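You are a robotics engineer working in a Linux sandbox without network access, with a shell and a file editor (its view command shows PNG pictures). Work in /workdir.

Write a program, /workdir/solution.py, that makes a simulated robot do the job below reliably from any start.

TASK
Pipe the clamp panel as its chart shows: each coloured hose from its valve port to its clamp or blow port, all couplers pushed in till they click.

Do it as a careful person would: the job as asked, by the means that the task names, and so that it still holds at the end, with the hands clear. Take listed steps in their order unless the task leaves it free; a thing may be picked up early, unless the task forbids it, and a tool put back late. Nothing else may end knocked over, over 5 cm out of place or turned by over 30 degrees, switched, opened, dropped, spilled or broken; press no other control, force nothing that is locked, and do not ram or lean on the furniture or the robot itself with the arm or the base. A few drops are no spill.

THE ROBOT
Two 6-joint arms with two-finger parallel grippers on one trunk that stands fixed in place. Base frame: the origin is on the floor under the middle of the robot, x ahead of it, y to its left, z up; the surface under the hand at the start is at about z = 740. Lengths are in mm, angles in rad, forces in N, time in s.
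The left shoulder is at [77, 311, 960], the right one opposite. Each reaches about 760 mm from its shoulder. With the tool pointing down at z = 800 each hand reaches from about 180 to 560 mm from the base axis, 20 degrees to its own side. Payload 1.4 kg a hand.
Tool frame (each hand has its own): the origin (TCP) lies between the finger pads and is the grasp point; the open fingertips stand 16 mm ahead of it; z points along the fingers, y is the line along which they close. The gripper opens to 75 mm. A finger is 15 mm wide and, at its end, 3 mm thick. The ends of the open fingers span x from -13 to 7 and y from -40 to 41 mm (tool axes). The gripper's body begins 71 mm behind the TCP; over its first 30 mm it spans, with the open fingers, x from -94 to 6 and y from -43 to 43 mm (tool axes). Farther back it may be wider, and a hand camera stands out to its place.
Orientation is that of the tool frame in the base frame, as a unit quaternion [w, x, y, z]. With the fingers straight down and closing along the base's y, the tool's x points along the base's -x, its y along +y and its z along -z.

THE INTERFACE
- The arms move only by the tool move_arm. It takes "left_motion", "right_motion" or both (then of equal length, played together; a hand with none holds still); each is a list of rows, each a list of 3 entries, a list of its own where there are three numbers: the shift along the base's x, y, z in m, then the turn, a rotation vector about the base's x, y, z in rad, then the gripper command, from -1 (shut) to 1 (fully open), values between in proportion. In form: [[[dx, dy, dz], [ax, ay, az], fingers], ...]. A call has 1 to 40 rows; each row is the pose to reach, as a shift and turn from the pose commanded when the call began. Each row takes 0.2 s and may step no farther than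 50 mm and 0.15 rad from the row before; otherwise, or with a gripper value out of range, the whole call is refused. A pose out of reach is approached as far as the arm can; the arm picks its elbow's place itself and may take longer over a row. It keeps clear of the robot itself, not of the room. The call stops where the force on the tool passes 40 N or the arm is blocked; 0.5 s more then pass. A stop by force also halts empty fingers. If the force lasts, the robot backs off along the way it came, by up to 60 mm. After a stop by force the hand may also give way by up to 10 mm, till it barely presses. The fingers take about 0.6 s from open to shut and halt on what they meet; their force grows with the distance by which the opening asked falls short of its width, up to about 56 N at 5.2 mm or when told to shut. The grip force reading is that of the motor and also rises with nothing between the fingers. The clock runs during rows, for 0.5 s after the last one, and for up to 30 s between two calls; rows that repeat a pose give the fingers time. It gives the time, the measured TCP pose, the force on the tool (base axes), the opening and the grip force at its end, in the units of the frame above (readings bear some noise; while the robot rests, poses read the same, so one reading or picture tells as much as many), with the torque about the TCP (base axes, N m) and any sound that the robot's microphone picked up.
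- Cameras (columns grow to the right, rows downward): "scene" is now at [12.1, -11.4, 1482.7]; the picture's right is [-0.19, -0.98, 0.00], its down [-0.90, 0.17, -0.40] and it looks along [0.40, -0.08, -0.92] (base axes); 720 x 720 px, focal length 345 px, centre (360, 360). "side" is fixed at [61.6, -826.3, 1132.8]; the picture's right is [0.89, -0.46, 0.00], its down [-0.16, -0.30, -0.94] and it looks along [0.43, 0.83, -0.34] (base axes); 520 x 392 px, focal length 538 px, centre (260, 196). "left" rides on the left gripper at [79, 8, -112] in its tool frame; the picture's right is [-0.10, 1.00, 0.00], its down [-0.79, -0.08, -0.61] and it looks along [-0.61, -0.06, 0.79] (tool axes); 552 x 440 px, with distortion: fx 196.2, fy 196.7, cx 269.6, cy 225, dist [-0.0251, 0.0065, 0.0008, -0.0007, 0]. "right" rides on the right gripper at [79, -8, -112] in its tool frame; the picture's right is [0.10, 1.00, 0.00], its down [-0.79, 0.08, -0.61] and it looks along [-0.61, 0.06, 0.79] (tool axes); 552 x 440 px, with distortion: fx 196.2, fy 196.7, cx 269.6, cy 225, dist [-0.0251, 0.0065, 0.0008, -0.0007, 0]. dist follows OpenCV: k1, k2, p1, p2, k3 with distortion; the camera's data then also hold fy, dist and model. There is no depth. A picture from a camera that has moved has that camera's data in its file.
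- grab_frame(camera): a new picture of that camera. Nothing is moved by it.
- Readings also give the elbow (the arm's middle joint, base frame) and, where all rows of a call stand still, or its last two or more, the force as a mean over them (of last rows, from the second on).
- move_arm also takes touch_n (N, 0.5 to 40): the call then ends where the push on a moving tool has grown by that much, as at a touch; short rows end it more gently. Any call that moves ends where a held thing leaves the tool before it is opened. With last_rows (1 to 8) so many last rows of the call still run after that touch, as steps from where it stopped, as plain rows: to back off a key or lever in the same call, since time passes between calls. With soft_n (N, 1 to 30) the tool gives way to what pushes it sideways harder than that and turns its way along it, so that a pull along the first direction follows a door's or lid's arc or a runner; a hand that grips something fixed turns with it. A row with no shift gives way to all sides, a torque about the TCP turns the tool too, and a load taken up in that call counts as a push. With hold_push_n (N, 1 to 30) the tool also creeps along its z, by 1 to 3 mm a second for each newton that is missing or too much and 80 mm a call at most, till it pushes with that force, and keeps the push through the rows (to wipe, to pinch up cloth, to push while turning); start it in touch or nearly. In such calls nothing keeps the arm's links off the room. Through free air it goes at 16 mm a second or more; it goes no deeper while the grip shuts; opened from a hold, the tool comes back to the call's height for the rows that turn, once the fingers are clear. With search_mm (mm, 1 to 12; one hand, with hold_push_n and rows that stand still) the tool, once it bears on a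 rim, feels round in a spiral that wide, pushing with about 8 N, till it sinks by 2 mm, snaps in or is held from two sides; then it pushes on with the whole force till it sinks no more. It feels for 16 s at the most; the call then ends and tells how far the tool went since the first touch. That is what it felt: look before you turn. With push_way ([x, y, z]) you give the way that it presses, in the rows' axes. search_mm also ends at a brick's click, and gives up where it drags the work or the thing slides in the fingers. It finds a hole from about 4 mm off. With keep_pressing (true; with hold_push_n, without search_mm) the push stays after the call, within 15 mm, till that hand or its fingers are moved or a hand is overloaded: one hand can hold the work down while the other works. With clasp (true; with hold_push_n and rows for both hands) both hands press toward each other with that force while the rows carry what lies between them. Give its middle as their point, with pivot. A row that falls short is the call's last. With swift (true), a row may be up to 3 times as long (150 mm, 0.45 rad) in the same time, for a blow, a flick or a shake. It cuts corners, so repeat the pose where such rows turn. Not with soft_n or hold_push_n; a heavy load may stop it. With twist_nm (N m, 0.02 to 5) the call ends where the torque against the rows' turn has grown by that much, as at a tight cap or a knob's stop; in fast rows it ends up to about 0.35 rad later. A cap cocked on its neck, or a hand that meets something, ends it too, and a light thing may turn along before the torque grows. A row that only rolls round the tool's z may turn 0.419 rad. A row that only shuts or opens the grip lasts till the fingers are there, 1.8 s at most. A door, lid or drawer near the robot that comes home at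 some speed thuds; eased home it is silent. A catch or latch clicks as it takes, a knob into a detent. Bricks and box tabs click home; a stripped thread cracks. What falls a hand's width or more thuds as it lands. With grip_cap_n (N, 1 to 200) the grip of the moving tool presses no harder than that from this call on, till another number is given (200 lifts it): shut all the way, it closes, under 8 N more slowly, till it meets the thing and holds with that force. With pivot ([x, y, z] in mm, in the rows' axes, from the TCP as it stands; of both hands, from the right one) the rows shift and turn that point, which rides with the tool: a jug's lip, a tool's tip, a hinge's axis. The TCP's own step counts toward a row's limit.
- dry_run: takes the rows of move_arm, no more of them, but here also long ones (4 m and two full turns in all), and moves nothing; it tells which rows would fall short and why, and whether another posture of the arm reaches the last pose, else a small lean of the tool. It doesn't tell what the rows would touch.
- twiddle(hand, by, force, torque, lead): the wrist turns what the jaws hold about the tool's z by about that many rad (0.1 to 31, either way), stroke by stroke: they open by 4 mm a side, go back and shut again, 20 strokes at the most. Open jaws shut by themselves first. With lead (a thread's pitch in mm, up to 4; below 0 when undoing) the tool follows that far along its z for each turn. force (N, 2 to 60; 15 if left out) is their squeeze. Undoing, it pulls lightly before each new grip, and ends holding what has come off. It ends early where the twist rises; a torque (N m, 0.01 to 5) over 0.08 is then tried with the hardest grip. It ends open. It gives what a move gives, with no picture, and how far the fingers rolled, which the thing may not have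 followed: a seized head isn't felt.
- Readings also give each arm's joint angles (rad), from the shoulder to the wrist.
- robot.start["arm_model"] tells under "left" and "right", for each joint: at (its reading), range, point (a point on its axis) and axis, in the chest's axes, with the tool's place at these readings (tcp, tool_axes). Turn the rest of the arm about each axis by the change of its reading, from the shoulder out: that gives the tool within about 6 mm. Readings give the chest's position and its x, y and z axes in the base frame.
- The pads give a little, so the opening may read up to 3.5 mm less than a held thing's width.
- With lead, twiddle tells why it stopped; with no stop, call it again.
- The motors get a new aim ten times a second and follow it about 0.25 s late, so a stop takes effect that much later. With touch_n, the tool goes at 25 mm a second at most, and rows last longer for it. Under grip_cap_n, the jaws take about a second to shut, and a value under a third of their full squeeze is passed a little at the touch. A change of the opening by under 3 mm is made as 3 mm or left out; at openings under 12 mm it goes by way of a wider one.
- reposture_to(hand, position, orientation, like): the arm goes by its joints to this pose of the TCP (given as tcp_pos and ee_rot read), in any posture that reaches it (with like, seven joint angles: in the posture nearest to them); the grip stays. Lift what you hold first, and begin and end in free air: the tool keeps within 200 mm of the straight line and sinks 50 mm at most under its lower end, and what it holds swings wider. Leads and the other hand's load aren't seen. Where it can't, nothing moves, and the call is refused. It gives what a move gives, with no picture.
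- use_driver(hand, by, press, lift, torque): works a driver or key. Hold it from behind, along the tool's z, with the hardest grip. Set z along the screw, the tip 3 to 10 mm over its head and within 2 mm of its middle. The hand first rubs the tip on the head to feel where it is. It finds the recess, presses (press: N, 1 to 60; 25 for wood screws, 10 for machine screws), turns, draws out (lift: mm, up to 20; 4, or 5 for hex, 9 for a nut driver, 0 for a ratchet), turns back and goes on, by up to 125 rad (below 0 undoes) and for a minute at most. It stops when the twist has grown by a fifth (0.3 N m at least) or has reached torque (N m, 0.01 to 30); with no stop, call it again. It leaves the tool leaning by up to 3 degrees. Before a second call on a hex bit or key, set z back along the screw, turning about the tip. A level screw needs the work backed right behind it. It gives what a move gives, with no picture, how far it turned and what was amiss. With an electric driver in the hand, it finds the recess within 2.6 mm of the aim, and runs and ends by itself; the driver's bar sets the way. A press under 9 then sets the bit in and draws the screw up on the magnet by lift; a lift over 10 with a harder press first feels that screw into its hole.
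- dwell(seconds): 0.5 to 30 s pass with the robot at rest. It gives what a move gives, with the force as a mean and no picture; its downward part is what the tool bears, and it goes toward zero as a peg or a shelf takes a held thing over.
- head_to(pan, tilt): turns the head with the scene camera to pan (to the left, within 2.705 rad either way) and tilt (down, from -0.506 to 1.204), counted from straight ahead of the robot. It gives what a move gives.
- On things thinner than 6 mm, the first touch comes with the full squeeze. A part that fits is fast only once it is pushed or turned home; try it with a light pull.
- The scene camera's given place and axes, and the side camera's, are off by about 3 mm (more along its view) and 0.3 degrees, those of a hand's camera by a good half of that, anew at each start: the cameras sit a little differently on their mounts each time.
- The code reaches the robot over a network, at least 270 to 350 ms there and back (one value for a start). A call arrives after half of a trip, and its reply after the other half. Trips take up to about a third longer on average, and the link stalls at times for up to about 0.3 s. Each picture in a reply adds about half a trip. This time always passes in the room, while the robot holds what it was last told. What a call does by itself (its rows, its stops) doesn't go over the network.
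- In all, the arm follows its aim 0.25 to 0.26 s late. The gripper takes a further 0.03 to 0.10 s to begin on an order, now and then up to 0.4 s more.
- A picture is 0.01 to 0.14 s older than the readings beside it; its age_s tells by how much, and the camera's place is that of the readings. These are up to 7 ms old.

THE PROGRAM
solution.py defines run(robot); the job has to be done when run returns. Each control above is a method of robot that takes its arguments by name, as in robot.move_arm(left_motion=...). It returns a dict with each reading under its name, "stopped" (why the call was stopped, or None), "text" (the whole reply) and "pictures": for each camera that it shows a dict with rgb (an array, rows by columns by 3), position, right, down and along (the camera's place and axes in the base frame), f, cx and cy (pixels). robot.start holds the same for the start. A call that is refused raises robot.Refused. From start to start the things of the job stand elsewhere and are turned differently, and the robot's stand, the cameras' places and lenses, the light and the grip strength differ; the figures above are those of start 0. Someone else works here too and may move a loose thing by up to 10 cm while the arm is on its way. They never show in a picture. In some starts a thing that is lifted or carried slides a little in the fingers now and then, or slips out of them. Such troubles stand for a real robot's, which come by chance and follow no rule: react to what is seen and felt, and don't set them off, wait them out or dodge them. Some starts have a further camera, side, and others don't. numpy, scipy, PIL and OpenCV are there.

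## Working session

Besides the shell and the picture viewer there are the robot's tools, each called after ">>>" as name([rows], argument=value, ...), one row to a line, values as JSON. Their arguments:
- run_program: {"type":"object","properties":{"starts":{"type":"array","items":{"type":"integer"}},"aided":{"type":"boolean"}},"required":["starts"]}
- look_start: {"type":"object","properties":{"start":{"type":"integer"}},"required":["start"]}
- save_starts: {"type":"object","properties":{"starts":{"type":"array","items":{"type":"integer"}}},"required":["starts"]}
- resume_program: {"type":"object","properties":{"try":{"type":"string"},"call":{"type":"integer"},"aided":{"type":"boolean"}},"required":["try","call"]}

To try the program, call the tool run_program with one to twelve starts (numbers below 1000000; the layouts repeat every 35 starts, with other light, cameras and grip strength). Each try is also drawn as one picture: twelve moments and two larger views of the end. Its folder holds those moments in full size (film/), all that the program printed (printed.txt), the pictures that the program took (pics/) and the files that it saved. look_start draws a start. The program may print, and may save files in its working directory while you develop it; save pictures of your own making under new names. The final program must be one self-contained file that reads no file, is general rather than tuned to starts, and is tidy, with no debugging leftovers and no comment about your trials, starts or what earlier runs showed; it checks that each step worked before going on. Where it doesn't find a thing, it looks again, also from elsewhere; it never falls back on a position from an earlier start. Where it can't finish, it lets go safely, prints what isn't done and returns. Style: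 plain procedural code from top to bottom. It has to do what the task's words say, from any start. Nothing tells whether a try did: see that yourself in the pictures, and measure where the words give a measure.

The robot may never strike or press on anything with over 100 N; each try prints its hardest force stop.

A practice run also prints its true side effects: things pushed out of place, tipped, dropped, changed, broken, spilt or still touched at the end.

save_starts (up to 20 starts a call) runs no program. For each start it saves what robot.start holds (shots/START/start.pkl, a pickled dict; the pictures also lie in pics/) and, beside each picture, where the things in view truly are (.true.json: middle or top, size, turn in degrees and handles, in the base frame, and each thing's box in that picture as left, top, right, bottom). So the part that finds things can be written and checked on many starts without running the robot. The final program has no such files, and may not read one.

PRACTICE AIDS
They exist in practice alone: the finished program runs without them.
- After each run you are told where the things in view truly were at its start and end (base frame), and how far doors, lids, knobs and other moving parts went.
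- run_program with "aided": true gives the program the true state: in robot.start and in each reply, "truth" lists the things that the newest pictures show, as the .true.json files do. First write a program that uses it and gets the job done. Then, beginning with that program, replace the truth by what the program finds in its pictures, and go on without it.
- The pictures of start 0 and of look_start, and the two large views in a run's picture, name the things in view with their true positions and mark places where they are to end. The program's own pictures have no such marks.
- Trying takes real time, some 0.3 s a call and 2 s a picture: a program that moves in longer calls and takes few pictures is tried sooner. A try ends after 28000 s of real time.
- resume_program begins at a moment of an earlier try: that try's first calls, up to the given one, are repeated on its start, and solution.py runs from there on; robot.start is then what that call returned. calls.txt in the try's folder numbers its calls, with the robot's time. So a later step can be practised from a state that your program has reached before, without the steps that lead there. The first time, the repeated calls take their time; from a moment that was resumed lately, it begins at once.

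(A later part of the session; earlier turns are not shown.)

```bash
cd /workdir; cat src/g_job.py
```

```text
# ---------------------------------------------------------------- handling the hoses

SEATED_DEPTH = 13.7
OPEN_GAP, WIDE_GAP = 30.0, 65.0
MOST_MISHAPS = 6
# For each valve port from the left: the hand that plugs it, and the bearing at which the hose's other end waits.
FIRST_ENDS = [("left", 115), ("right", 80), ("right", 118), ("right", -115), ("right", -115)]
# The order of work, as valve port and ends to have plugged; it leaves every port free on the side that its hand comes from.
ORDER = [(1, 1), (2, 2), (1, 2), (3, 2), (4, 2), (0, 2)]


def hold_for(slant, wrap, free):
    """A coupler's pose in the tool's frame.

    It slants against the tool's x; the fingertips wrap so far past its axis and leave so much of its tip free.
    """
    axes = turn(times(-np.pi / 2 - slant, LEFT))
    sin, cos = np.sin(slant), np.cos(slant)
    return times(10 * sin + 16 * cos - wrap, axes[..., 0]) - times(free + 16 * sin + 7 * cos, axes[..., 2]), axes


def holding(job, hand, coupler):
    """The tool's pose that puts the held coupler at this pose."""
    return compose(coupler, inverse(job["hold"][hand]))


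def held_now(job, hand):
    return compose(tool_now(job, hand), job["hold"][hand])


def upright(place, heading, tilt=0.0):
    """A coupler's pose with its nipple down, for a hand with this heading; it may tilt away from the hand."""
    return np.asarray(place, float), turn(times(heading, UP)) @ turn(tilt * LEFT)


def grips(job, hand, least=12.0):
    return least < job["reply"][hand + "_finger_gap"] < 16.5


def check_grip(job, hand):
    if not grips(job, hand):
        raise RuntimeError(f"the {hand} hand has lost its coupler")


def stand_off(grasp, hold, distance):
    return shifted(grasp, distance * (grasp[1] @ hold[1]) @ (-1, 0, 0.25))


def plan_grasp(job, hand, colour, end, slant, way, like=None):
    """The best grasp of a coupler from about this way, as its cost, the tool's pose and the hold."""
    rolls, slants, wraps, frees = combinations(np.arange(-180, 180, 7.5) * DEGREE, np.arange(10, 61, 5) * DEGREE,
                                               (7.3, 9.3, 11.8), (17.0, 22.0, 27.0))
    holds = hold_for(slants, wraps, frees)
    rolled = coupler_pose(end[0], end[1][:, 2])[1] @ turn(times(rolls, UP))
    grasps = compose((end[0], rolled), inverse(holds))
    stages = np.stack([joints_to(job, hand, stand_off(grasps, holds, distance)) for distance in (4, 20, 55)], 1)
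    ease = leeway(stages).min(1)
    costs = (abs(slants - slant) / 0.12 - 2 * rolled[:, :, 0] @ way - wraps / 12 + frees / 2 - 8 * np.minimum(ease, 0.25)
             + 0.4 * (stages[:, 0, 4:] ** 2).sum(1))
    if like is not None:
        costs += 4 * length(turn_between(like[1], grasps[1]))
    fingertips = np.stack([to_base(grasps, (x, side * (job["gap"][hand] / 2 + 2), 16)) for x in (7, -10) for side in (-1, 1)])
    costs[(ease < 0.04) | (bench_distance(job, fingertips).min(0) < -1.0)] = np.inf
    best = np.argsort(costs)
    best = np.r_[best[:60], best[60:300:4], best[300:1500:20]]
    room = clearance(job, hand, stages[best].reshape(-1, 6), job["gap"][hand], colour).reshape(-1, 3).min(1)
    costs = np.where(room > 1.0, costs[best] - 0.6 * np.minimum(room, 7.0), np.inf)
    k = best[costs.argmin()]
    return costs.min(), (grasps[0][k], grasps[1][k]), (holds[0][k], holds[1][k])


def take(job, hand, colour, end, slant, way=-UP):
    """Look at a coupler from two sides and grip it by its sleeve."""
    def planned(coupler, like=None):
        cost, *plan = plan_grasp(job, hand, colour, coupler, slant, way, like)
        if cost == np.inf:
            raise RuntimeError(f"the {hand} hand can't get at the {colour} coupler")
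        return plan

    travel(job, hand, viewpoint(job, hand, end, compose(*planned(end))[1][:, 0], -0.9, job["tried"]))
    for _ in range(3):
        views = [look(job, hand)]
        job["tried"].append(views[0]["pose"][0])
        before, end = end, measure_coupler(job, colour, views, end)
        if length(end[0] - before[0]) < 7:
            break
        job["reply"] = job["robot"].dwell(seconds=1.0)
    grasp, hold = planned(end)
    travel(job, hand, stand_off(grasp, hold, 55))
    end = measure_coupler(job, colour, views + [look(job, hand)], end)
    grasp, hold = planned(end, grasp)
    glide(job, hand, stand_off(grasp, hold, 40))
    glide(job, hand, stand_off(grasp, hold, 18))
    job["hold"][hand] = hold
    glide(job, hand, grasp, 0.2)
    set_gap(job, hand, 0.0)
    log("   grip", job["reply"][hand + "_finger_gap"], job["reply"][hand + "_gripper_force"], to_local(held_now(job, hand), to_base(end, 32 * UP)), hold[0], held_now(job, hand)[1][:, 0])  # DEV
    if not grips(job, hand, 13.3):
        let_go(job, hand)
        raise RuntimeError(f"the {hand} hand has missed the {colour} coupler")
    job["tried"].clear()


def pick_up(job, colour):
    """Take a loose hose by one coupler and lift it till it hangs free. Returns the hand that has it."""
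    plans = [(plan_grasp(job, hand, colour, end, 35 * DEGREE, -UP)[0], hand, k)
             for hand in HANDS for k, end in enumerate(job["ends"][colour])]
    _, hand, k = min(plans)
    take(job, hand, colour, job["ends"][colour][k], 35 * DEGREE)
    job["ends"][colour] = []
    start = held_now(job, hand)
    along = start[1][:, 2]
    middle = np.clip(to_local(job["panel"], start[0] + 110 * along), (-10, -260, 340), (60, 260, 340))
    lifted = holding(job, hand, shifted(start, 70 * UP + 20 * AHEAD))
    high = holding(job, hand, upright(to_base(job["panel"], middle), np.clip(bearing(along), -0.3, 0.3) - 0.2))
    drive(job, {hand: [*straight(job, hand, tool_now(job, hand), lifted), joints_to(job, hand, high)]}, 0.6)
    loosen(job, hand)
    check_grip(job, hand)
    return hand


def hold_up(job, hand, colour):
    """Hold a hose up between the arms and find its free end. Returns where that hangs in the held coupler's frame."""
    job["ends"][colour] = []
    travel(job, hand, holding(job, hand, upright((350, 30 * SIDE[hand], 1080), -30 * DEGREE * SIDE[hand])), 0.6)
    check_grip(job, hand)
    job["ends"][colour] = [held_now(job, hand), find_hanging(job, colour, hand)]
    return to_local(held_now(job, hand), job["ends"][colour][1][0])


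def hand_over(job, giver, colour, bend):
    """The other hand takes the hanging coupler, the hands change heights, and the first lets go.

    A hose keeps the way it was first bent, so it is led off at this angle to the taker's heading.
    """
    taker, side, end = OTHER[giver], SIDE[giver] * DEGREE, job["ends"][colour][1]
    job["gap"][taker] = WIDE_GAP
    take(job, taker, colour, end, 30 * DEGREE, 20 * level(bearing(end[0] - held_now(job, giver)[0]) + (180 - max(bend, 54)) * side))
    log("   az0", np.degrees(bearing(to_local(held_now(job, taker), held_now(job, giver)[0]))))  # DEV
    job["ends"][colour] = []
    place = np.array([450, -20 * SIDE[giver], 0])
    for height, span, other_height, tilt in [(970, 135, 1070, 0), (985, 160, 1025, 10), (1005, 190, 990, 30), (1020, 205, 975, 40), (1030, 135, 935, 0)]:
        poses = {taker: upright(place + height * UP, (125 - bend) * side),
                 giver: upright(place + span * level(125 * side) + other_height * UP, -55 * side, tilt * DEGREE)}
        drive(job, {hand: straight(job, hand, tool_now(job, hand), holding(job, hand, pose)) for hand, pose in poses.items()}, 0.5)
        log("   station", clearance(job, taker, joints_now(job, taker), 15), *[(held_now(job, h)[0] - poses[h][0]).round() for h in HANDS])  # DEV
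        peek(job)  # DEV
    loosen(job, taker)
    check_grip(job, taker)
    let_go(job, giver)
    return taker


def let_go(job, hand):
    """Open the fingers and draw them back off the coupler."""
    back = -held_now(job, hand)[1][:, 0]
    job["hold"][hand] = None
    set_gap(job, hand, OPEN_GAP)
    start = tool_now(job, hand)
    clear = shifted(start, 28 * back + 6 * UP)
    drive(job, {hand: [*straight(job, hand, start, clear), *straight(job, hand, clear, shifted(clear, 15 * back + 50 * UP))]}, 0.35)


def push_lead(hand, joints, tip, force):
    """How far the joints' aims have to lead for a point of the tool to press straight down with this force."""
    return force * levers(hand, joints, tip) / 1000 / JOINT_STIFFNESS


def headings_at(job, hand, colour, port):
    """The headings from which the held coupler might be plugged into a port, and what each costs."""
    headings = np.arange(-130, 131, 4) * DEGREE
    stages = np.stack([joints_to(job, hand, holding(job, hand, upright(port + height * UP - back * level(headings), headings)))
                       for height, back in ((-SEATED_DEPTH, 0), (-7, 28), (20, 36), (15, 0), (60, 0))], 1)
    room = clearance(job, hand, stages[:, 1:].reshape(-1, 6), OPEN_GAP, colour, other_arm=False).reshape(-1, 4).min(1)
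    pushing = stages[:, 0] + push_lead(hand, stages[:, 0], job["hold"][hand][0], 28.0)
    centres, radii = arm_balls(job, hand, pushing, OPEN_GAP)
    ease = np.minimum(leeway(stages).min(1), leeway(pushing) + 0.1)
    costs = (np.interp(room, (-10, 2, 8), (40, 3, 0)) + np.interp(ease, (-0.2, 0.05, 0.25), (60, 2, 0))
             + np.interp((box_distance(centres, ROBOT_BOXES) - radii).min(1), (-30, 5), (8, 0)))
    return headings, costs


def bring_first_end(job, hand, colour, port, hang, direction):
    """Set a hose's hanging end down at this bearing from a port, and carry the held one to just above that port."""
    park(job, OTHER[hand])
    job["ends"][colour] = []
    headings, costs = headings_at(job, hand, colour, port)
    wanted, radius = job["panel"][1] @ level(direction), length(hang[:2])
    outs = level(headings + bearing(hang))
    heading, out = (choices[(costs + 6 * length(outs - wanted)).argmin()] for choices in (headings, outs))
    touch = max(TABLE_Z - hang[2] - port[2], 30)
    plans = []
    for lead, lag in zip(*combinations((1.0, 0.75, 0.5, 0.25, 0.0), (0.0, 0.1, 0.2, 0.3, 0.4))):
        landing = (radius + 40) * unit(out + lead * (wanted - out))
        aside = landing - radius * level(heading * (1 - lag / 2) + bearing(hang))
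        poses = [holding(job, hand, upright(port + reach * aside + height * UP, heading * (1 - part * lag)))
                 for reach, height, part in ((1, touch + 135, 1), (1, touch, 0.5), (0.8, 16, 0.3), (0, 16, 0), (0, 12, 0))]
        route = np.concatenate([straight(job, hand, a, b) for a, b in zip(poses[:1] + poses, poses)])
        worth = min(leeway(route).min() / 0.06, clearance(job, hand, route, 15).min() / 10, 1.0) + 0.1 * lead - 0.05 * lag
        plans.append((worth, poses[0], route, landing, lead, lag))
    worth, top, route, landing, lead, lag = max(plans, key=lambda plan: plan[0])
    log("first", np.degrees([heading, bearing(out), bearing(landing)]), costs.min(), worth, lead, lag)  # DEV
    travel(job, hand, top, 0.6)
    job["reply"] = job["robot"].dwell(seconds=1.0)
    peek(job)  # DEV
    drive(job, {hand: route[:24]}, 0.3)
    peek(job)  # DEV
    drive(job, {hand: route[24:]}, 0.3)
    peek(job)  # DEV
    loosen(job, hand)
    job["ends"][colour] = [upright(np.r_[(port + landing)[:2], TABLE_Z], 0.0)]
    return heading


def swing_out(job, hand, colour, direction):
    """Take a hose that is plugged at one end lightly by its arch, and set the other end down at this bearing."""
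    plugged, free = job["ends"][colour]
    crest = hose_line(plugged, free)[13]
    start = bearing((plugged[0] - free[0]) @ job["panel"][1])
    end = bearing(-level(direction))
    radius = max(length((crest - plugged[0])[:2]), 60)

    def pose(part, rise, lean):
        heading = start + part * (end - start) + bearing(job["panel"][1][:, 0])
        return np.r_[plugged[0][:2], crest[2] + rise] - (radius + 15 * part) * level(heading), tool_axes(heading, lean)

    job["gap"][hand] = 50.0
    travel(job, hand, pose(0, 70, 0))
    glide(job, hand, pose(0, -6, 0))
    set_gap(job, hand, 4.5)
    log("   grip hose", job["reply"][hand + "_finger_gap"], job["reply"][hand + "_gripper_force"], crest)  # DEV
    peek(job)  # DEV
    drive(job, {hand: [joints_to(job, hand, pose(*station)) for station in
                       [(0, 30, -0.3), (0.5, 30, -0.3), (1, 30, -0.3), (1, -20, -0.1)]]}, 0.3)
    peek(job)  # DEV
    set_gap(job, hand, OPEN_GAP)
    glide(job, hand, pose(1, 70, 0))
    job["ends"][colour][1] = upright(np.r_[plugged[0][:2], TABLE_Z] + 170 * job["panel"][1] @ level(direction), 0.0)
    park(job, hand)


def bring_second_end(job, hand, colour, port):
    """Lift the held end of a plugged hose over the panel's blocks and carry it to just above a port."""
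    headings, costs = headings_at(job, hand, colour, port)
    heading = headings[(costs + 2 * abs(headings + 85 * DEGREE * SIDE[hand])).argmin()]
    log("second", np.degrees(heading), costs[headings == heading])  # DEV
    del job["ends"][colour][1:]
    glide(job, hand, shifted(tool_now(job, hand), max(port[2] + 25 - held_now(job, hand)[0][2], 20) * UP))
    drive(job, {hand: [joints_to(job, hand, holding(job, hand, upright(port + 35 * UP, heading)))]}, 0.4)
    loosen(job, hand)
    glide(job, hand, holding(job, hand, upright(port + 12 * UP, heading)))
    return heading


def push_home(job, hand, port, heading):
    """Lower the held coupler into a port and press, step by step, till it clicks. Returns whether it did."""
    lead = solve_joints(hand, job["aim"][hand]) - joints_now(job, hand)
    clicked = False
    for depth, force in ((3, 1), (7, 8), (10, 14), (12, 18), (13, 22), (13, 26), (13, 30)):
        joints = joints_to(job, hand, holding(job, hand, upright(port - depth * UP, heading)))
        drive(job, {hand: [joints + lead + push_lead(hand, joints, job["hold"][hand][0], force)]}, 0.25)
        reached = port[2] - held_now(job, hand)[0][2] - 0.3 * force
        clicked = "snap" in str(job["reply"].get("heard"))
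        note_push(job, hand, port, force, reached)  # DEV
        if clicked or (force > 5 and reached < 2.0):
            break
    tip = np.r_[port[:2], port[2] - (SEATED_DEPTH if clicked else reached)]
    drive(job, {hand: [joints_to(job, hand, holding(job, hand, upright(tip, heading)))]}, 0.5)
    return clicked


def plug(job, hand, colour, port, heading):
    """With the other hand watching, line the held coupler up over a port, push it in and let go."""
    watcher, eyes = OTHER[hand], []
    hovering = upright(port + 5 * UP, heading)
    job["ends"][colour].insert(job["plugged"][colour], hovering)

    def measured():
        check_grip(job, hand)
        views = [look(job, hand), look(job, watcher)]
        eyes.append(views[1]["pose"][0])
        coupler, told = measure_held(job, colour, views, held_now(job, hand), port)
        case(job, "held", colour, views, held_now(job, hand), hand, coupler, job["scores"], told)  # DEV
        job["hold"][hand] = compose(inverse(tool_now(job, hand)), coupler)
        return coupler[0], all(told)

    for attempt, beyond in enumerate((0, 0, 0, 2.5, -2.5, 0)):
        travel(job, watcher, viewpoint(job, watcher, hovering, level(heading), 0.8, eyes))
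        if not measured()[1] and attempt < 2:
            continue
        aim = port + beyond * level(heading)
        for height in (7, 5, 5):
            settle(job, hand, holding(job, hand, upright(aim + height * UP, heading)), 0.8)
            if length((measured()[0] - aim)[:2]) < 1.5:
                break
        settle(job, hand, holding(job, hand, upright(aim + 4 * UP, heading)), 0.8)
        if not push_home(job, hand, aim, heading):
            glide(job, hand, holding(job, hand, upright(aim + 12 * UP, heading)))
            stays_in = measured()[0][2] < port[2] - SEATED_DEPTH + 2
            if not stays_in:
                continue
        job["ends"][colour][job["plugged"][colour]] = upright(port - SEATED_DEPTH * UP, heading)
        job["plugged"][colour] += 1
        set_gap(job, hand, 22.0)
        park(job, watcher)
        let_go(job, hand)
        return park(job, hand)
    raise RuntimeError(f"the {colour} coupler doesn't click in")


def lay_down(job, hand, colour, direction):
    """Set the held coupler on the table beside the panel and let go; a plugged hose's end goes to this bearing."""
    del job["ends"][colour][job["plugged"][colour]:]
    if job["plugged"][colour]:
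        place = to_local(job["panel"], job["ends"][colour][0][0]) * (1, 1, 0) + 185 * level(direction)
        place[1] = SIDE[hand] * max(abs(place[1]), 175)
        poses = [upright(to_base(job["panel"], place + height * UP), -85 * DEGREE * SIDE[hand]) for height in (80, 4)]
        glide(job, hand, shifted(tool_now(job, hand), (poses[0][0][2] - held_now(job, hand)[0][2]) * UP))
        drive(job, {hand: [joints_to(job, hand, holding(job, hand, poses[0]))]}, 0.4)
    else:
        places = to_base(job["panel"], times(np.arange(200, 310, 10) * SIDE[hand], LEFT))
        place = places[cdist(places[:, 1:], hose_balls(job)[:, 1:3]).min(1).argmax()]
        poses = [upright(place + shift, 0.0, tilt) for shift, tilt in (((70, 0, 260), 0), ((70, 0, 90), 0), ((-30, 0, 6), 0.9))]
        travel(job, hand, holding(job, hand, poses[0]), 0.6)
    for pose in poses[1:]:
        glide(job, hand, holding(job, hand, pose))
    let_go(job, hand)


def ports_of(job, colour):
    valve_colours, clamp_colours = job["chart"]
    return to_base(job["panel"], [VALVE_PORTS[valve_colours.index(colour)], CLAMP_PORTS[clamp_colours.index(colour)]])


def pipe_hose(job, colour, plugger, direction):
    """Do the next step for one hose: its first end into the valve port, or its second into the clamp port."""
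    port = ports_of(job, colour)[job["plugged"][colour]]
    inward = direction * SIDE[plugger] > 0
    hand = next((hand for hand in HANDS if job["hold"][hand] is not None), None)
    if hand is None:
        survey(job, colour)
    if job["plugged"][colour] == 0:
        hand = hand or pick_up(job, colour)
        hang = hold_up(job, hand, colour)
        for count in range(3):
            if hand == plugger and (count > 0 or inward == (bearing(hang) * SIDE[hand] < -70 * DEGREE)):
                break
            hand = hand_over(job, hand, colour, MODE.get("bend", 85) if inward and hand != plugger else 25)
            hang = hold_up(job, hand, colour)
        heading = bring_first_end(job, hand, colour, port, hang, direction * DEGREE)
    else:
        if hand is None:
            plugged, end = job["ends"][colour]
            hand = "left" if direction > 0 else "right"
            if length(level(bearing(end[0] - plugged[0])) @ job["panel"][1] - level(direction * DEGREE)) > 0.5:
                return swing_out(job, hand, colour, direction * DEGREE)
            take(job, hand, colour, end, 45 * DEGREE, 2 * level(bearing(plugged[0] - end[0])) - SIDE[hand] * LEFT - 2 * UP)
        heading = bring_second_end(job, hand, colour, port)
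    plug(job, hand, colour, port, heading)


def new_job(robot):
    """All that the program knows while it works."""
    start = robot.start
    return {"robot": robot, "reply": start, "trim": FIRST_TRIM.copy(), "doubt": np.diag(FIRST_DOUBT ** 2),
            "aim": {hand: read_pose(start, hand) for hand in HANDS}, "gap": dict.fromkeys(HANDS, OPEN_GAP),
            "mount": {hand: compose(inverse(read_pose(start, hand)), make_view(start["pictures"][hand])["pose"]) for hand in HANDS},
            "hold": dict.fromkeys(HANDS), "ends": {colour: [] for colour in COLOURS}, "plugged": dict.fromkeys(COLOURS, 0),
            "tried": []}


def get_ready(job):
    """Clear the view, find the panel, read its chart and calibrate both arms."""
    drive(job, {hand: [solve_joints(hand, parked(hand))] for hand in HANDS})
    for pan, tilt in ((0.0, 1.15), (0.4, 1.0), (-0.4, 1.0), (0.0, 0.8)):
        job["reply"] = job["robot"].head_to(pan=pan, tilt=tilt)
        view = look(job, "scene")
        job["panel"] = find_panel(view)
        job["chart"] = job["panel"] and read_chart(job, view)
        if job["chart"]:
            break
    else:
        raise RuntimeError("the panel and its chart aren't in sight")
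    register(view, job["panel"], np.diag([3.0, 3.0, 5.0, 0.005, 0.005, 0.005]) ** 2)
    job["head"] = view["pose"]
    for hand in HANDS:
        calibrate(job, hand)


def recover(job, colour, direction, afresh):
    """After a mishap, free and park the hands; one may keep its coupler, unless the hose is to be taken afresh."""
    for hand in HANDS:
        if job["hold"][hand] is not None and not grips(job, hand):
            let_go(job, hand)
    holders = sorted((hand for hand in HANDS if job["hold"][hand] is not None), key=lambda hand: -held_now(job, hand)[0][2])
    for hand in holders[1:]:
        let_go(job, hand)
    for hand in sorted(HANDS, key=lambda hand: job["hold"][hand] is not None):
        if afresh and job["hold"][hand] is not None:
            lay_down(job, hand, colour, direction * DEGREE)
        if job["hold"][hand] is None:
            park(job, hand)
            job["gap"][hand] = OPEN_GAP


def work_on(job, number, wanted):
    """Plug so many ends of the hose for one valve port, with further tries after mishaps."""
    colour, (plugger, direction) = job["chart"][0][number], FIRST_ENDS[number]
    mishaps = while_holding = 0
    while job["plugged"][colour] < wanted and mishaps < MOST_MISHAPS:
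        try:
            pipe_hose(job, colour, plugger, direction)
        except (RuntimeError, job["robot"].Refused) as mishap:
            log("TROUBLE", mishap)  # DEV
            peek(job)  # DEV
            print(f"{colour} hose: {mishap}")
            mishaps += 1
            while_holding = while_holding + 1 if any(grips(job, hand) for hand in HANDS) else 0
            for _ in range(3):
                with suppress(RuntimeError, job["robot"].Refused):
                    recover(job, colour, direction, while_holding > 1 or "click" in str(mishap) or mishaps == MOST_MISHAPS)
                    break


def run(robot):
    job = new_job(robot)
    get_ready(job)
    for number, wanted in ORDER:
        work_on(job, number, wanted)
        if job["plugged"][job["chart"][0][number]] < wanted: break  # DEV
```

```bash
cd /workdir; cat src/c_cam.py src/d_move.py src/e_look.py
```

```text
# ---------------------------------------------------------------- pictures

def make_view(picture):
    """An undistorted picture with its camera matrix and the camera's pose as it was read."""
    matrix = np.array([[picture["f"], 0, picture["cx"]], [0, picture.get("fy", picture["f"]), picture["cy"]], [0, 0, 1.0]])
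    rgb = np.asarray(picture["rgb"], np.float32)
    if picture.get("dist") is not None:
        maps = cv2.initUndistortRectifyMap(matrix, np.asarray(picture["dist"], float), None, matrix,
                                           rgb.shape[1::-1], cv2.CV_32FC1)
        rgb = np.clip(cv2.remap(rgb, maps[0], maps[1], cv2.INTER_CUBIC, borderMode=cv2.BORDER_REPLICATE), 0, 255)
    axes = Rotation.from_matrix(np.array([picture["right"], picture["down"], picture["along"]], float).T).as_matrix()
    return {"rgb": rgb, "matrix": matrix, "pose": (np.array(picture["position"], float), axes),
            "hidden": np.zeros(rgb.shape[:2], bool)}


def project(view, points, pose=None):
    """Pixels (column, row) of points in the base frame."""
    local = to_local(pose or view["pose"], points)
    return local[..., :2] / np.maximum(local[..., 2:], 5.0) * view["matrix"].diagonal()[:2] + view["matrix"][:2, 2]


def rays(view, pixels):
    flat = (np.asarray(pixels, float) - view["matrix"][:2, 2]) / view["matrix"].diagonal()[:2]
    return unit(np.concatenate([flat, np.ones_like(flat[..., :1])], -1) @ view["pose"][1].T)


def sample(image, pixels):
    """Bilinear samples at a two-dimensional array of pixels."""
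    return cv2.remap(image, pixels.astype(np.float32), None, cv2.INTER_LINEAR, borderMode=cv2.BORDER_REPLICATE)


def warmth(rgb):
    return (rgb[..., 0] - rgb[..., 2]) / (rgb[..., 0] + rgb[..., 2] + 40)


def fill_hull(canvas, pixels, value):
    corners = np.round(np.clip(pixels, -2e4, 2e4) * 16).astype(np.int32)
    cv2.fillConvexPoly(canvas, cv2.convexHull(corners), value, cv2.LINE_8, 4)


# ---------------------------------------------------------------- the panel as a landmark

def draw_lettering():
    """The plate's lettering at 4 px/mm, as the robot reads it."""
    sheet = np.zeros((1000, 1200), np.uint8)
    for text, left, right, top, bottom, stroke in LETTERING:
        strokes = np.zeros((300, 1200), np.uint8)
        cv2.putText(strokes, text, (20, 250), cv2.FONT_HERSHEY_SIMPLEX, 8, 255, 1)
        if text == "1":
            cv2.line(strokes, (62, 250), (150, 250), 255)
        rows, cols = np.nonzero(strokes)
        ys = np.interp(cols, (cols.min(), cols.max()), (left - stroke / 2, right + stroke / 2))
        xs = np.interp(rows, (rows.min(), rows.max()), (top - stroke / 2, bottom + stroke / 2))
        for x, y in zip(xs, ys):
            cv2.circle(sheet, (round((150 - y) * 64), round((125 - x) * 64)), round(stroke * 30), 255, -1, cv2.LINE_8, 4)
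    return sheet


SHEET = draw_lettering()


def draw_panel(view, panel):
    """What the camera should see of the panel: one picture of its lettering, one of its brass and lamps."""
    zoom = 4
    height, width = view["rgb"].shape[:2]
    matrix = np.array([[zoom, 0, (zoom - 1) / 2], [0, zoom, (zoom - 1) / 2], [0, 0, 1]]) @ view["matrix"]
    big = {"matrix": matrix, "pose": compose(inverse(panel), view["pose"])}
    eye, axes = big["pose"]
    warp = matrix @ axes.T @ np.c_[(0, -0.25, 0), (-0.25, 0, 0), np.array([125, 150, PLATE_Z]) - eye]
    letters = cv2.warpPerspective(SHEET, warp, (width * zoom, height * zoom))
    brass = np.zeros_like(letters)
    solids = [(box_corners(box), 0) for box in BLOCKS] + [(box_corners(BLOW_BLOCK), 255)]
    solids.sort(key=lambda solid: -np.linalg.norm(solid[0].mean(0) - eye))
    solids += [(np.r_[ring(lamp - UP, 2.8, 8), ring(lamp + UP, 2.0, 8)], 255) for lamp in LAMPS]
    for port in sorted(np.r_[VALVE_PORTS, CLAMP_PORTS], key=lambda port: -np.linalg.norm(port - eye)):
        nut = [ring(port - depth * UP, radius, 6) for depth, radius in ((7.4, 10.2), (1.8, 10.2), (0.4, 8.8))]
        solids += [(np.concatenate(nut), 255), (ring(port, 5.0, 16), 0)]
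    for corners, value in solids:
        if to_local(big["pose"], corners)[:, 2].max() > 5:
            fill_hull(letters, project(big, corners), 0)
            fill_hull(brass, project(big, corners), value)
    return [cv2.GaussianBlur(cv2.resize(layer, (width, height), interpolation=cv2.INTER_AREA).astype(np.float32), (0, 0), 0.7)
            for layer in (letters, brass)]


def match_marks(view, panel, reach):
    """For each mark in sight: its place, its expected pixel, its match at all shifts within reach, its firmness."""
    marks = [(0, ((bottom - 3, right - 3, PLATE_Z), (top + 3, left + 3, PLATE_Z))) for _, left, right, top, bottom, _ in LETTERING]
    marks += [(1, (port - (11, 10, 8), port + (11, 10, 0))) for port in np.r_[VALVE_PORTS, CLAMP_PORTS]]
    marks += [(1, (lamp - (5, 5, 1), lamp + (5, 5, 1))) for lamp in LAMPS]
    drawn = draw_panel(view, panel)
    layers = [np.pad(layer, reach, mode="edge") for layer in (view["rgb"].min(2), warmth(view["rgb"]))]
    matches = []
    for layer, box in marks:
        corners = to_base(panel, box_corners(box))
        pixels = project(view, corners)
        (left, top), (right, bottom) = np.floor(pixels.min(0) - 0.5).astype(int), np.ceil(pixels.max(0) + 1.5).astype(int)
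        if min(left, top) < 0 or right > drawn[0].shape[1] or bottom > drawn[0].shape[0]:
            continue
        patch = drawn[layer][top:bottom, left:right]
        if to_local(view["pose"], corners)[:, 2].min() < 20 or patch.std() < 12 or view["hidden"][top:bottom, left:right].mean() > 0.1:
            continue
        fit = cv2.matchTemplate(layers[layer][top:bottom + 2 * reach, left:right + 2 * reach], patch, cv2.TM_CCOEFF_NORMED)
        slopes = np.stack(np.gradient(patch)[::-1], -1).reshape(-1, 2)
        values, vectors = np.linalg.eigh(slopes.T @ slopes)
        noise = 0.25 + 0.006 * max(patch.shape)
        firmness = np.sqrt(np.maximum(values, 0) / values[1])[:, None] * vectors.T / noise
        matches.append((corners.mean(0), project(view, corners.mean(0)), fit, firmness))
    return matches


def pixel_jacobian(view, points):
    steps = np.diag([0.1] * 3 + [1e-3] * 3)
    return np.stack([(project(view, points, nudged(view["pose"], step)) - project(view, points)) / step.sum() for step in steps], -1)


def peak_near(fit, guess, radius):
    """The sub-pixel shift and the height of the peak of a match near a guessed shift, or None."""
    reach = len(fit) // 2
    col, row = np.clip(np.round(guess).astype(int) + reach, radius, 2 * reach - radius)
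    window = fit[row - radius:row + radius + 1, col - radius:col + radius + 1]
    i, j = np.unravel_index(window.argmax(), window.shape)
    if min(i, j) == 0 or max(i, j) == 2 * radius or window[i, j] < 0.65:
        return None
    w = window[i - 1:i + 2, j - 1:j + 2].astype(float)
    mixed = (w[0, 0] + w[2, 2] - w[0, 2] - w[2, 0]) / 4
    curve = np.array([[w[1, 0] + w[1, 2] - 2 * w[1, 1], mixed], [mixed, w[0, 1] + w[2, 1] - 2 * w[1, 1]]])
    offset = -np.linalg.solve(curve - 1e-4 * np.eye(2), [(w[1, 2] - w[1, 0]) / 2, (w[2, 1] - w[0, 1]) / 2])
    return np.array([col + j, row + i]) - radius - reach + np.clip(offset, -1, 1), w[1, 1]


def register(view, panel, spread):
    """Correct a view's camera pose by the panel's marks, given the covariance of that pose.

    Returns the information matrix of what the marks told, or None if too few of them agree.
    """
    prior = view["pose"]
    trial = dict(view)
    for reach in (32, 5, 4):
        matches = match_marks(trial, panel, reach)
        if len(matches) < 4:
            return None
        shifts = np.zeros((len(matches), 2))
        if reach > 5:
            guesses = RANDOM.multivariate_normal(np.zeros(6), spread, 12000) * RANDOM.uniform(0.5, 2.0, (12000, 1))
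            shifts = np.einsum("mij,gj->gmi", pixel_jacobian(trial, np.array([m[0] for m in matches])), guesses)
            cells = np.clip(np.round(shifts).astype(int) + reach, 0, 2 * reach)
            votes = sum(cv2.GaussianBlur(cv2.dilate(np.maximum(m[2], 0) ** 3, np.ones((3, 3))), (0, 0), 1.0)
                        [cells[:, k, 1], cells[:, k, 0]] for k, m in enumerate(matches))
            shifts = shifts[votes.argmax()]
        peaks = [(m, peak_near(m[2], shift, 4 if reach > 4 else 3)) for m, shift in zip(matches, shifts)]
        peaks = [(m[0], m[1] + peak[0], m[3] * min(1.0, 0.1 / max(1 - peak[1], 0.01))) for m, peak in peaks if peak]
        if len(peaks) < 4:
            return None
        points, pixels, weights = (np.array(column) for column in zip(*peaks))
        whiten = np.linalg.cholesky(np.linalg.inv(spread)).T

        def misfit(step):
            errors = project(view, points, nudged(prior, step)) - pixels
            return np.r_[np.einsum("mij,mj->mi", weights, errors).ravel(), whiten @ step]

        step = least_squares(misfit, step_between(prior, trial["pose"]), loss="soft_l1", x_scale="jac").x
        result = least_squares(misfit, step, loss="cauchy", f_scale=1.5, x_scale="jac")
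        trial["pose"] = nudged(prior, result.x)
    good = np.linalg.norm(project(trial, points) - pixels, axis=1) < 1.3
    view["dbg"] = (points, pixels, good, len(matches))  # DEV
    if good.sum() < max(4, 0.35 * len(matches)):
        return None
    view["pose"] = trial["pose"]
    rows = np.einsum("mij,mjk->mik", weights[good], pixel_jacobian(view, points[good])).reshape(-1, 6)
    return rows.T @ rows


def find_panel(view):
    """The panel's pose from a picture taken from above, or None."""
    xs, ys = np.arange(700, 60, -2.0), np.arange(450, -450, -2.0)
    grid = np.stack(np.broadcast_arrays(xs[:, None], ys[None, :], TABLE_Z + PLATE_Z), -1)
    top = sample(view["rgb"].min(2), project(view, grid))
    top = np.clip(top - cv2.morphologyEx(top, cv2.MORPH_OPEN, np.ones((9, 9))), 0, 80)
    best = (-1.0, None)
    for yaw in np.arange(-30, 30.1, 1.5):
        spin = cv2.getRotationMatrix2D((74.5, 62), yaw, 1.0)
        pattern = cv2.warpAffine(cv2.resize(SHEET, (150, 125), interpolation=cv2.INTER_AREA), spin, (150, 125))
        fit = cv2.matchTemplate(top, cv2.GaussianBlur(pattern.astype(np.float32), (0, 0), 1.0), cv2.TM_CCOEFF_NORMED)
        _, score, _, (col, row) = cv2.minMaxLoc(fit)
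        if score > best[0]:
            best = (score, (np.array([xs[row] - 124, ys[col] - 149, TABLE_Z]), turn(np.radians(yaw) * UP)))
    panel = best[1]
    lever = np.r_[np.cross(UP, view["pose"][0] - panel[0]), UP]
    spread = np.diag([4.0, 4.0, 0.01, 1e-5, 1e-5, 1e-5]) ** 2 + np.outer(lever, lever) * 0.02 ** 2
    trial = dict(view)
    if register(trial, panel, spread) is None:
        return None
    view["dbg"] = trial["dbg"]  # DEV
    place, axes = compose(view["pose"], compose(inverse(trial["pose"]), panel))
    return np.r_[place[:2], TABLE_Z], turn(np.arctan2(axes[1, 0], axes[0, 0]) * UP)

# ---------------------------------------------------------------- moving

def row_counts(hand, track):
    """How many full-speed rows each stretch of a joint track takes."""
    places, axes = linkage(hand, track)[0]
    steps = step_between((places[:-1], axes[:-1]), (places[1:], axes[1:]))
    return np.maximum.reduce([length(steps[:, :3]) / 42, length(steps[:, 3:]) / 0.13, abs(np.diff(track, axis=0)).max(1) / 0.16]) + 1e-6


def subdivide(corners, pieces):
    return np.concatenate([corners[:1]] + [np.linspace(a, b, pieces + 1)[1:] for a, b in zip(corners, corners[1:])])


def send(job, tracks):
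    """Play one row for each posture of equally long joint tracks."""
    count = len(next(iter(tracks.values())))
    for first in range(0, count, 40):
        motions = {}
        for hand, track in tracks.items():
            places, axes = linkage(hand, np.clip(track[first:first + 40], JOINT_RANGE[0] + 0.02, JOINT_RANGE[1] - 0.02))[0]
            motions[hand + "_motion"] = [[(step[:3] / 1000).tolist(), step[3:].tolist(), job["gap"][hand] / 37.5 - 1]
                                         for step in unwrapped(step_between(job["aim"][hand], (places, axes)))]
            job["aim"][hand] = (places[-1], axes[-1])
        job["reply"] = job["robot"].move_arm(**motions)
        if job["reply"]["stopped"] or "out of reach" in job["reply"]["text"]:
            job["aim"].update({hand: read_pose(job["reply"], hand) for hand in tracks})
            raise RuntimeError(job["reply"]["stopped"] or "a pose was out of reach")


def unwrapped(steps):
    """Steps whose rotation vectors run on smoothly past half a turn."""
    for before, step in zip(steps, steps[1:]):
        if length(step[3:] - before[3:]) > np.pi:
            step[3:] -= 2 * np.pi * unit(step[3:])
    return steps


def drive(job, routes, pace=1.0):
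    """Move one or both arms smoothly through lists of postures."""
    tracks = {hand: subdivide(np.array([solve_joints(hand, job["aim"][hand]), *route]), max(2, 40 // len(route)))
              for hand, route in routes.items()}
    marks = {hand: np.r_[0, np.cumsum(row_counts(hand, track))] for hand, track in tracks.items()}
    count = int(max(mark[-1] for mark in marks.values()) / pace) + 3
    speeds = np.minimum(3, np.minimum(np.arange(1, count + 1), np.arange(count, 0, -1)))
    parts = np.r_[np.cumsum(speeds) / speeds.sum(), 1.0]
    send(job, {hand: np.stack([np.interp(parts * marks[hand][-1], marks[hand], angles) for angles in track.T], -1)
               for hand, track in tracks.items()})


def straight(job, hand, start, end):
    """Postures along the straight way between two poses of the tool."""
    return joints_to(job, hand, nudged(start, times(np.linspace(0.125, 1, 8), step_between(start, end))))


def glide(job, hand, pose, pace=0.3):
    """Move the tool straight to a pose, keeping the lead that its aim has over it."""
    lead = np.clip(solve_joints(hand, job["aim"][hand]) - joints_now(job, hand), -0.03, 0.03)
    drive(job, {hand: straight(job, hand, tool_now(job, hand), pose) + lead}, pace)


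def settle(job, hand, pose, tolerance):
    """Glide to a pose and take up what the joints' friction leaves."""
    for _ in range(4):
        glide(job, hand, pose)
        if length(tool_now(job, hand)[0] - pose[0]) < tolerance:
            break


def set_gap(job, hand, gap):
    job["gap"][hand] = gap
    send(job, {hand: [solve_joints(hand, job["aim"][hand])] * 3})


def find_route(job, hand, goal):
    """Postures by which an arm gets to a goal with room all the way."""
    start, gap = joints_now(job, hand), max(job["gap"][hand], 15)
    nodes = [start, goal]
    for joints in (start, goal, (start + goal) / 2):
        place, axes = tool_at(job["trim"], hand, joints)
        shifts = np.r_[times((50, 110, 180), UP), RANDOM.uniform((-60, -40, 0), (90, 140, 200), (6, 3)) * (1, SIDE[hand], 1)]
        nodes += [node for node in joints_to(job, hand, (place + shifts, axes)) if leeway(node) > 0.03]
    room = clearance(job, hand, np.array(nodes), gap)
    stops = [k for k in range(2, len(nodes)) if room[k] > 20]
    cost = cdist(*[np.array(nodes) * (2, 2, 1.5, 1, 1, 0.7)] * 2) + 0.1
    routes = [(0, 1)] + [(0, a, 1) for a in stops] + [(0, a, b, 1) for a in stops for b in stops if a != b]
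    spare = {}

    def slack(a, b):
        if (a, b) not in spare:
            track = np.linspace(nodes[a], nodes[b], 6 + int(12 * cost[a, b]))
            places = linkage(hand, track)[0][0]
            needed = np.minimum.reduce([min(room[k], 22) - 2 + 0.1 * length(places - places[end]) for k, end in ((a, 0), (b, -1))])
            spare[a, b] = (clearance(job, hand, track, gap) - np.minimum(needed, 20)).min()
        return spare[a, b]

    routes.sort(key=lambda route: cost[route[:-1], route[1:]].sum())
    for allowance in (0, -12):
        for route in routes:
            if all(slack(a, b) >= allowance for a, b in zip(route, route[1:])):
                return [nodes[k] for k in route[1:]]
    raise RuntimeError(f"the {hand} arm has no clear way")


def loosen(job, hand):
    """After a long move the play in the joints is unknown again."""
    play = TRIM_ROWS[hand][PLAY]
    job["trim"][play] = job["doubt"][play] = job["doubt"][:, play] = 0.0
    job["doubt"][play, play] = ARM_DOUBT[PLAY] ** 2


def travel(job, hand, pose, pace=1.0):
    """Take the tool to a pose by a way that is clear of everything."""
    goal = joints_to(job, hand, pose)
    if abs(goal - joints_now(job, hand)).max() > 0.03:
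        drive(job, {hand: find_route(job, hand, goal)}, pace)
        loosen(job, hand)


def parked(hand):
    return np.array([290.0, 410.0 * SIDE[hand], 1010.0]), tool_axes(0.0, 0.2)


def park(job, hand):
    travel(job, hand, parked(hand))


# ---------------------------------------------------------------- looking

def screens(job):
    """What may stand in a camera's way: each tool's pose and gap, and balls that fill the rest of the arms."""
    tools, balls = [], []
    for hand in HANDS:
        gap = job["reply"][hand + "_finger_gap"]
        centres, radii = arm_balls(job, hand, joints_now(job, hand)[None], gap)
        tools.append((tool_now(job, hand), gap))
        balls.append(np.c_[centres[0], radii][to_local(tools[-1][0], centres[0])[:, 2] < -70])
    return tools, np.concatenate(balls)


def hidden_pixels(view, target=None):
    """The pixels that the arms cover; with a target, only by their parts in front of it."""
    tools, balls = view["screens"]
    eye = view["pose"][0]
    solids = []
    for tool, gap in tools:
        for side in (-1, 1):
            faces = [to_base(tool, np.c_[FINGER[:, 0], side * (gap / 2 + outer * FINGER[:, 2]), FINGER[:, 1]]) for outer in (0, 1)]
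            if target is None:
                in_front = True
            elif length(target - tool[0]) < 35:
                in_front = side * to_local(tool, eye)[1] > gap / 2
            else:
                in_front = length(faces[0] - eye).min() < length(target - eye)
            if in_front:
                solids += [np.r_[faces[0][k:k + 4], faces[1][k:k + 4]] for k in range(0, len(FINGER) - 2, 2)]
    far = length(balls[:, :3] - eye)
    balls = balls[(far > 70) & (far < (np.inf if target is None else length(target - eye)))]
    sight = unit(balls[:, :3] - eye)
    across = unit(np.cross(sight, view["pose"][1][:, 0]))
    solids += list(balls[:, None, :3] + balls[:, 3, None, None] * (ring(0, 1, 10)[:, :2] @ np.stack([across, np.cross(sight, across)], 1)))
    mask = np.zeros(view["rgb"].shape[:2], np.uint8)
    for corners in solids:
        if to_local(view["pose"], corners)[:, 2].min() > 5:
            fill_hull(mask, project(view, corners), 1)
    return mask


def camera_at(job, trim, hand, joints):
    return compose(tool_at(trim, hand, joints), nudged(job["mount"][hand], trim[TRIM_ROWS[hand][MOUNT]]))


def look(job, camera):
    """Take a picture. Where a hand's camera sees the panel, this also improves that arm's calibration."""
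    view = make_view(job["robot"].grab_frame(camera=camera)["pictures"][camera])
    view["screens"] = screens(job)
    if camera not in HANDS:
        view["pose"] = job.get("head", view["pose"])
        return view
    joints = solve_joints(camera, compose(view["pose"], inverse(job["mount"][camera])))
    view["pose"] = expected = camera_at(job, job["trim"], camera, joints)
    view["hidden"] = hidden_pixels(view)
    slopes = np.zeros((6, len(FIRST_TRIM)))
    for k in np.r_[:4, TRIM_ROWS[camera].ravel()]:
        change = 0.01 * FIRST_DOUBT[k] * np.eye(len(FIRST_TRIM))[k]
        slopes[:, k] = step_between(expected, camera_at(job, job["trim"] + change, camera, joints)) / change[k]
    spread = slopes @ job["doubt"] @ slopes.T + np.diag([0.5] * 3 + [0.0015] * 3) ** 2
    told = register(view, job["panel"], spread)
    view["sure"] = told is not None
    if view["sure"]:
        gain = job["doubt"] @ slopes.T @ np.linalg.inv(spread)
        job["trim"] += gain @ step_between(expected, view["pose"])
        job["doubt"] -= gain @ (spread - np.linalg.inv(np.linalg.inv(spread) + told)) @ gain.T
        job["doubt"] = (job["doubt"] + job["doubt"].T) / 2
        view["screens"] = screens(job)
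    view.update(joints=joints, expected=expected)  # DEV
    return view


def in_sight(job, hand, tools, points):
    """Whether points lie in the part of a hand's picture that its own gripper leaves free."""
    eyes, axes = compose(tools, job["mount"][hand])
    x, y, z = np.moveaxis((points - eyes[:, None]) @ axes, -1, 0)
    return (abs(x) < 1.1 * z) & (y > -0.9 * z) & (y < np.clip(abs(x) - 0.62 * z, -0.3 * z, 0.3 * z))


def viewpoint(job, hand, coupler, across, facing, shunned=()):
    """A free pose from which a hand sees a coupler from near by, across a given direction, and the panel too.

    With facing above zero it prefers to look against that direction. It keeps away from shunned camera places.
    """
    count = 8000
    targets = to_base(coupler, times((2, 18, 34), UP))
    sight = unit(level(RANDOM.uniform(-np.pi, np.pi, count)) - times(np.tan(RANDOM.uniform(0.35, 1.4, count)), UP))
    far = RANDOM.uniform(130, 300, count)
    within = unit(np.c_[RANDOM.uniform(-1.0, 1.0, count), RANDOM.uniform(-0.8, 0.1, count), np.ones(count)])
    axes = turn(times(RANDOM.uniform(-np.pi, np.pi, count), sight)) @ turn(np.pi * unit(sight + within))
    eyes = targets[1] - times(far, sight)
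    tools = compose((eyes, axes), inverse(job["mount"][hand]))
    joints = joints_to(job, hand, tools)
    marks = in_sight(job, hand, tools, to_base(job["panel"], np.r_[VALVE_PORTS, CLAMP_PORTS] - 20 * UP)).sum(1)
    worth = (length(np.cross(sight, across)) * length(np.cross(sight, coupler[1][:, 2])) ** 2 * (2 + np.minimum(marks, 6))
             * (1 - facing * dot(sight, across)) / far / (6 + length(joints - joints_now(job, hand))))
    for eye in shunned:
        worth *= np.interp(length(sight - unit(targets[1] - eye)), (0.1, 0.6), (0.05, 1))
    usable = np.flatnonzero((leeway(joints) > 0.1) & in_sight(job, hand, tools, targets).all(1))
    other = OTHER[hand]
    places, sizes = arm_balls(job, other, joints_now(job, other)[None], job["reply"][other + "_finger_gap"])
    things = np.r_[hose_balls(job), np.c_[places[0], sizes]]
    things = things[cdist(things[:, :3], targets).min(1) > 18]
    for target, loss in zip(targets, (0.25, 0.5, 0.7)):
        back = unit(eyes[usable] - target)
        along = np.maximum(back @ (things[:, :3] - target).T, 0)
        miss = np.sqrt(np.maximum(length(things[:, :3] - target) ** 2 - along ** 2, 0)) - things[:, 3] - 0.1 * along
        worth[usable] *= np.interp(miss.min(1), (2, 10), (loss, 1))
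        worth[usable] *= np.where(bench_distance(job, target + times(np.arange(12, 100, 8)[:, None], back)).min(0) < 0, loss, 1)
    between = targets[0] + np.linspace(0.1, 0.9, 12)[:, None, None] * (eyes[usable] - targets[0])
    usable = usable[box_distance(between, ROBOT_BOXES).min(0) > 4]
    for batch in np.array_split(usable[np.argsort(-worth[usable])], len(usable) // 60 + 1):
        for k in batch[clearance(job, hand, joints[batch], job["gap"][hand]) > 32] if len(batch) else ():
            return tools[0][k], tools[1][k]
    raise RuntimeError(f"the {hand} hand finds no place to look from")


def pose_by_panel(job, hand, x, y, z, heading, lean):
    """A pose given for the left hand in the panel's frame and in degrees; for the right hand it is mirrored."""
    return compose(job["panel"], (np.array([x, y * SIDE[hand], z]), tool_axes(heading * SIDE[hand] * DEGREE, lean * DEGREE)))


def calibrate(job, hand):
    """Look at the panel from several postures."""
    sure = 0
    for place in [(20, 110, 190, -30, 5), (-20, 150, 110, 0, -25), (30, -40, 130, -10, 5), (50, 80, 130, -115, 15),
                  (0, 40, 140, -70, 35), (0, 120, 220, -60, 0), (60, 0, 200, 0, 0)]:
        if sure < 5:
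            travel(job, hand, pose_by_panel(job, hand, *place))
            sure += look(job, hand)["sure"]
    park(job, hand)
    if sure < 3:
        raise RuntimeError(f"the {hand} hand's camera doesn't find the panel")
```

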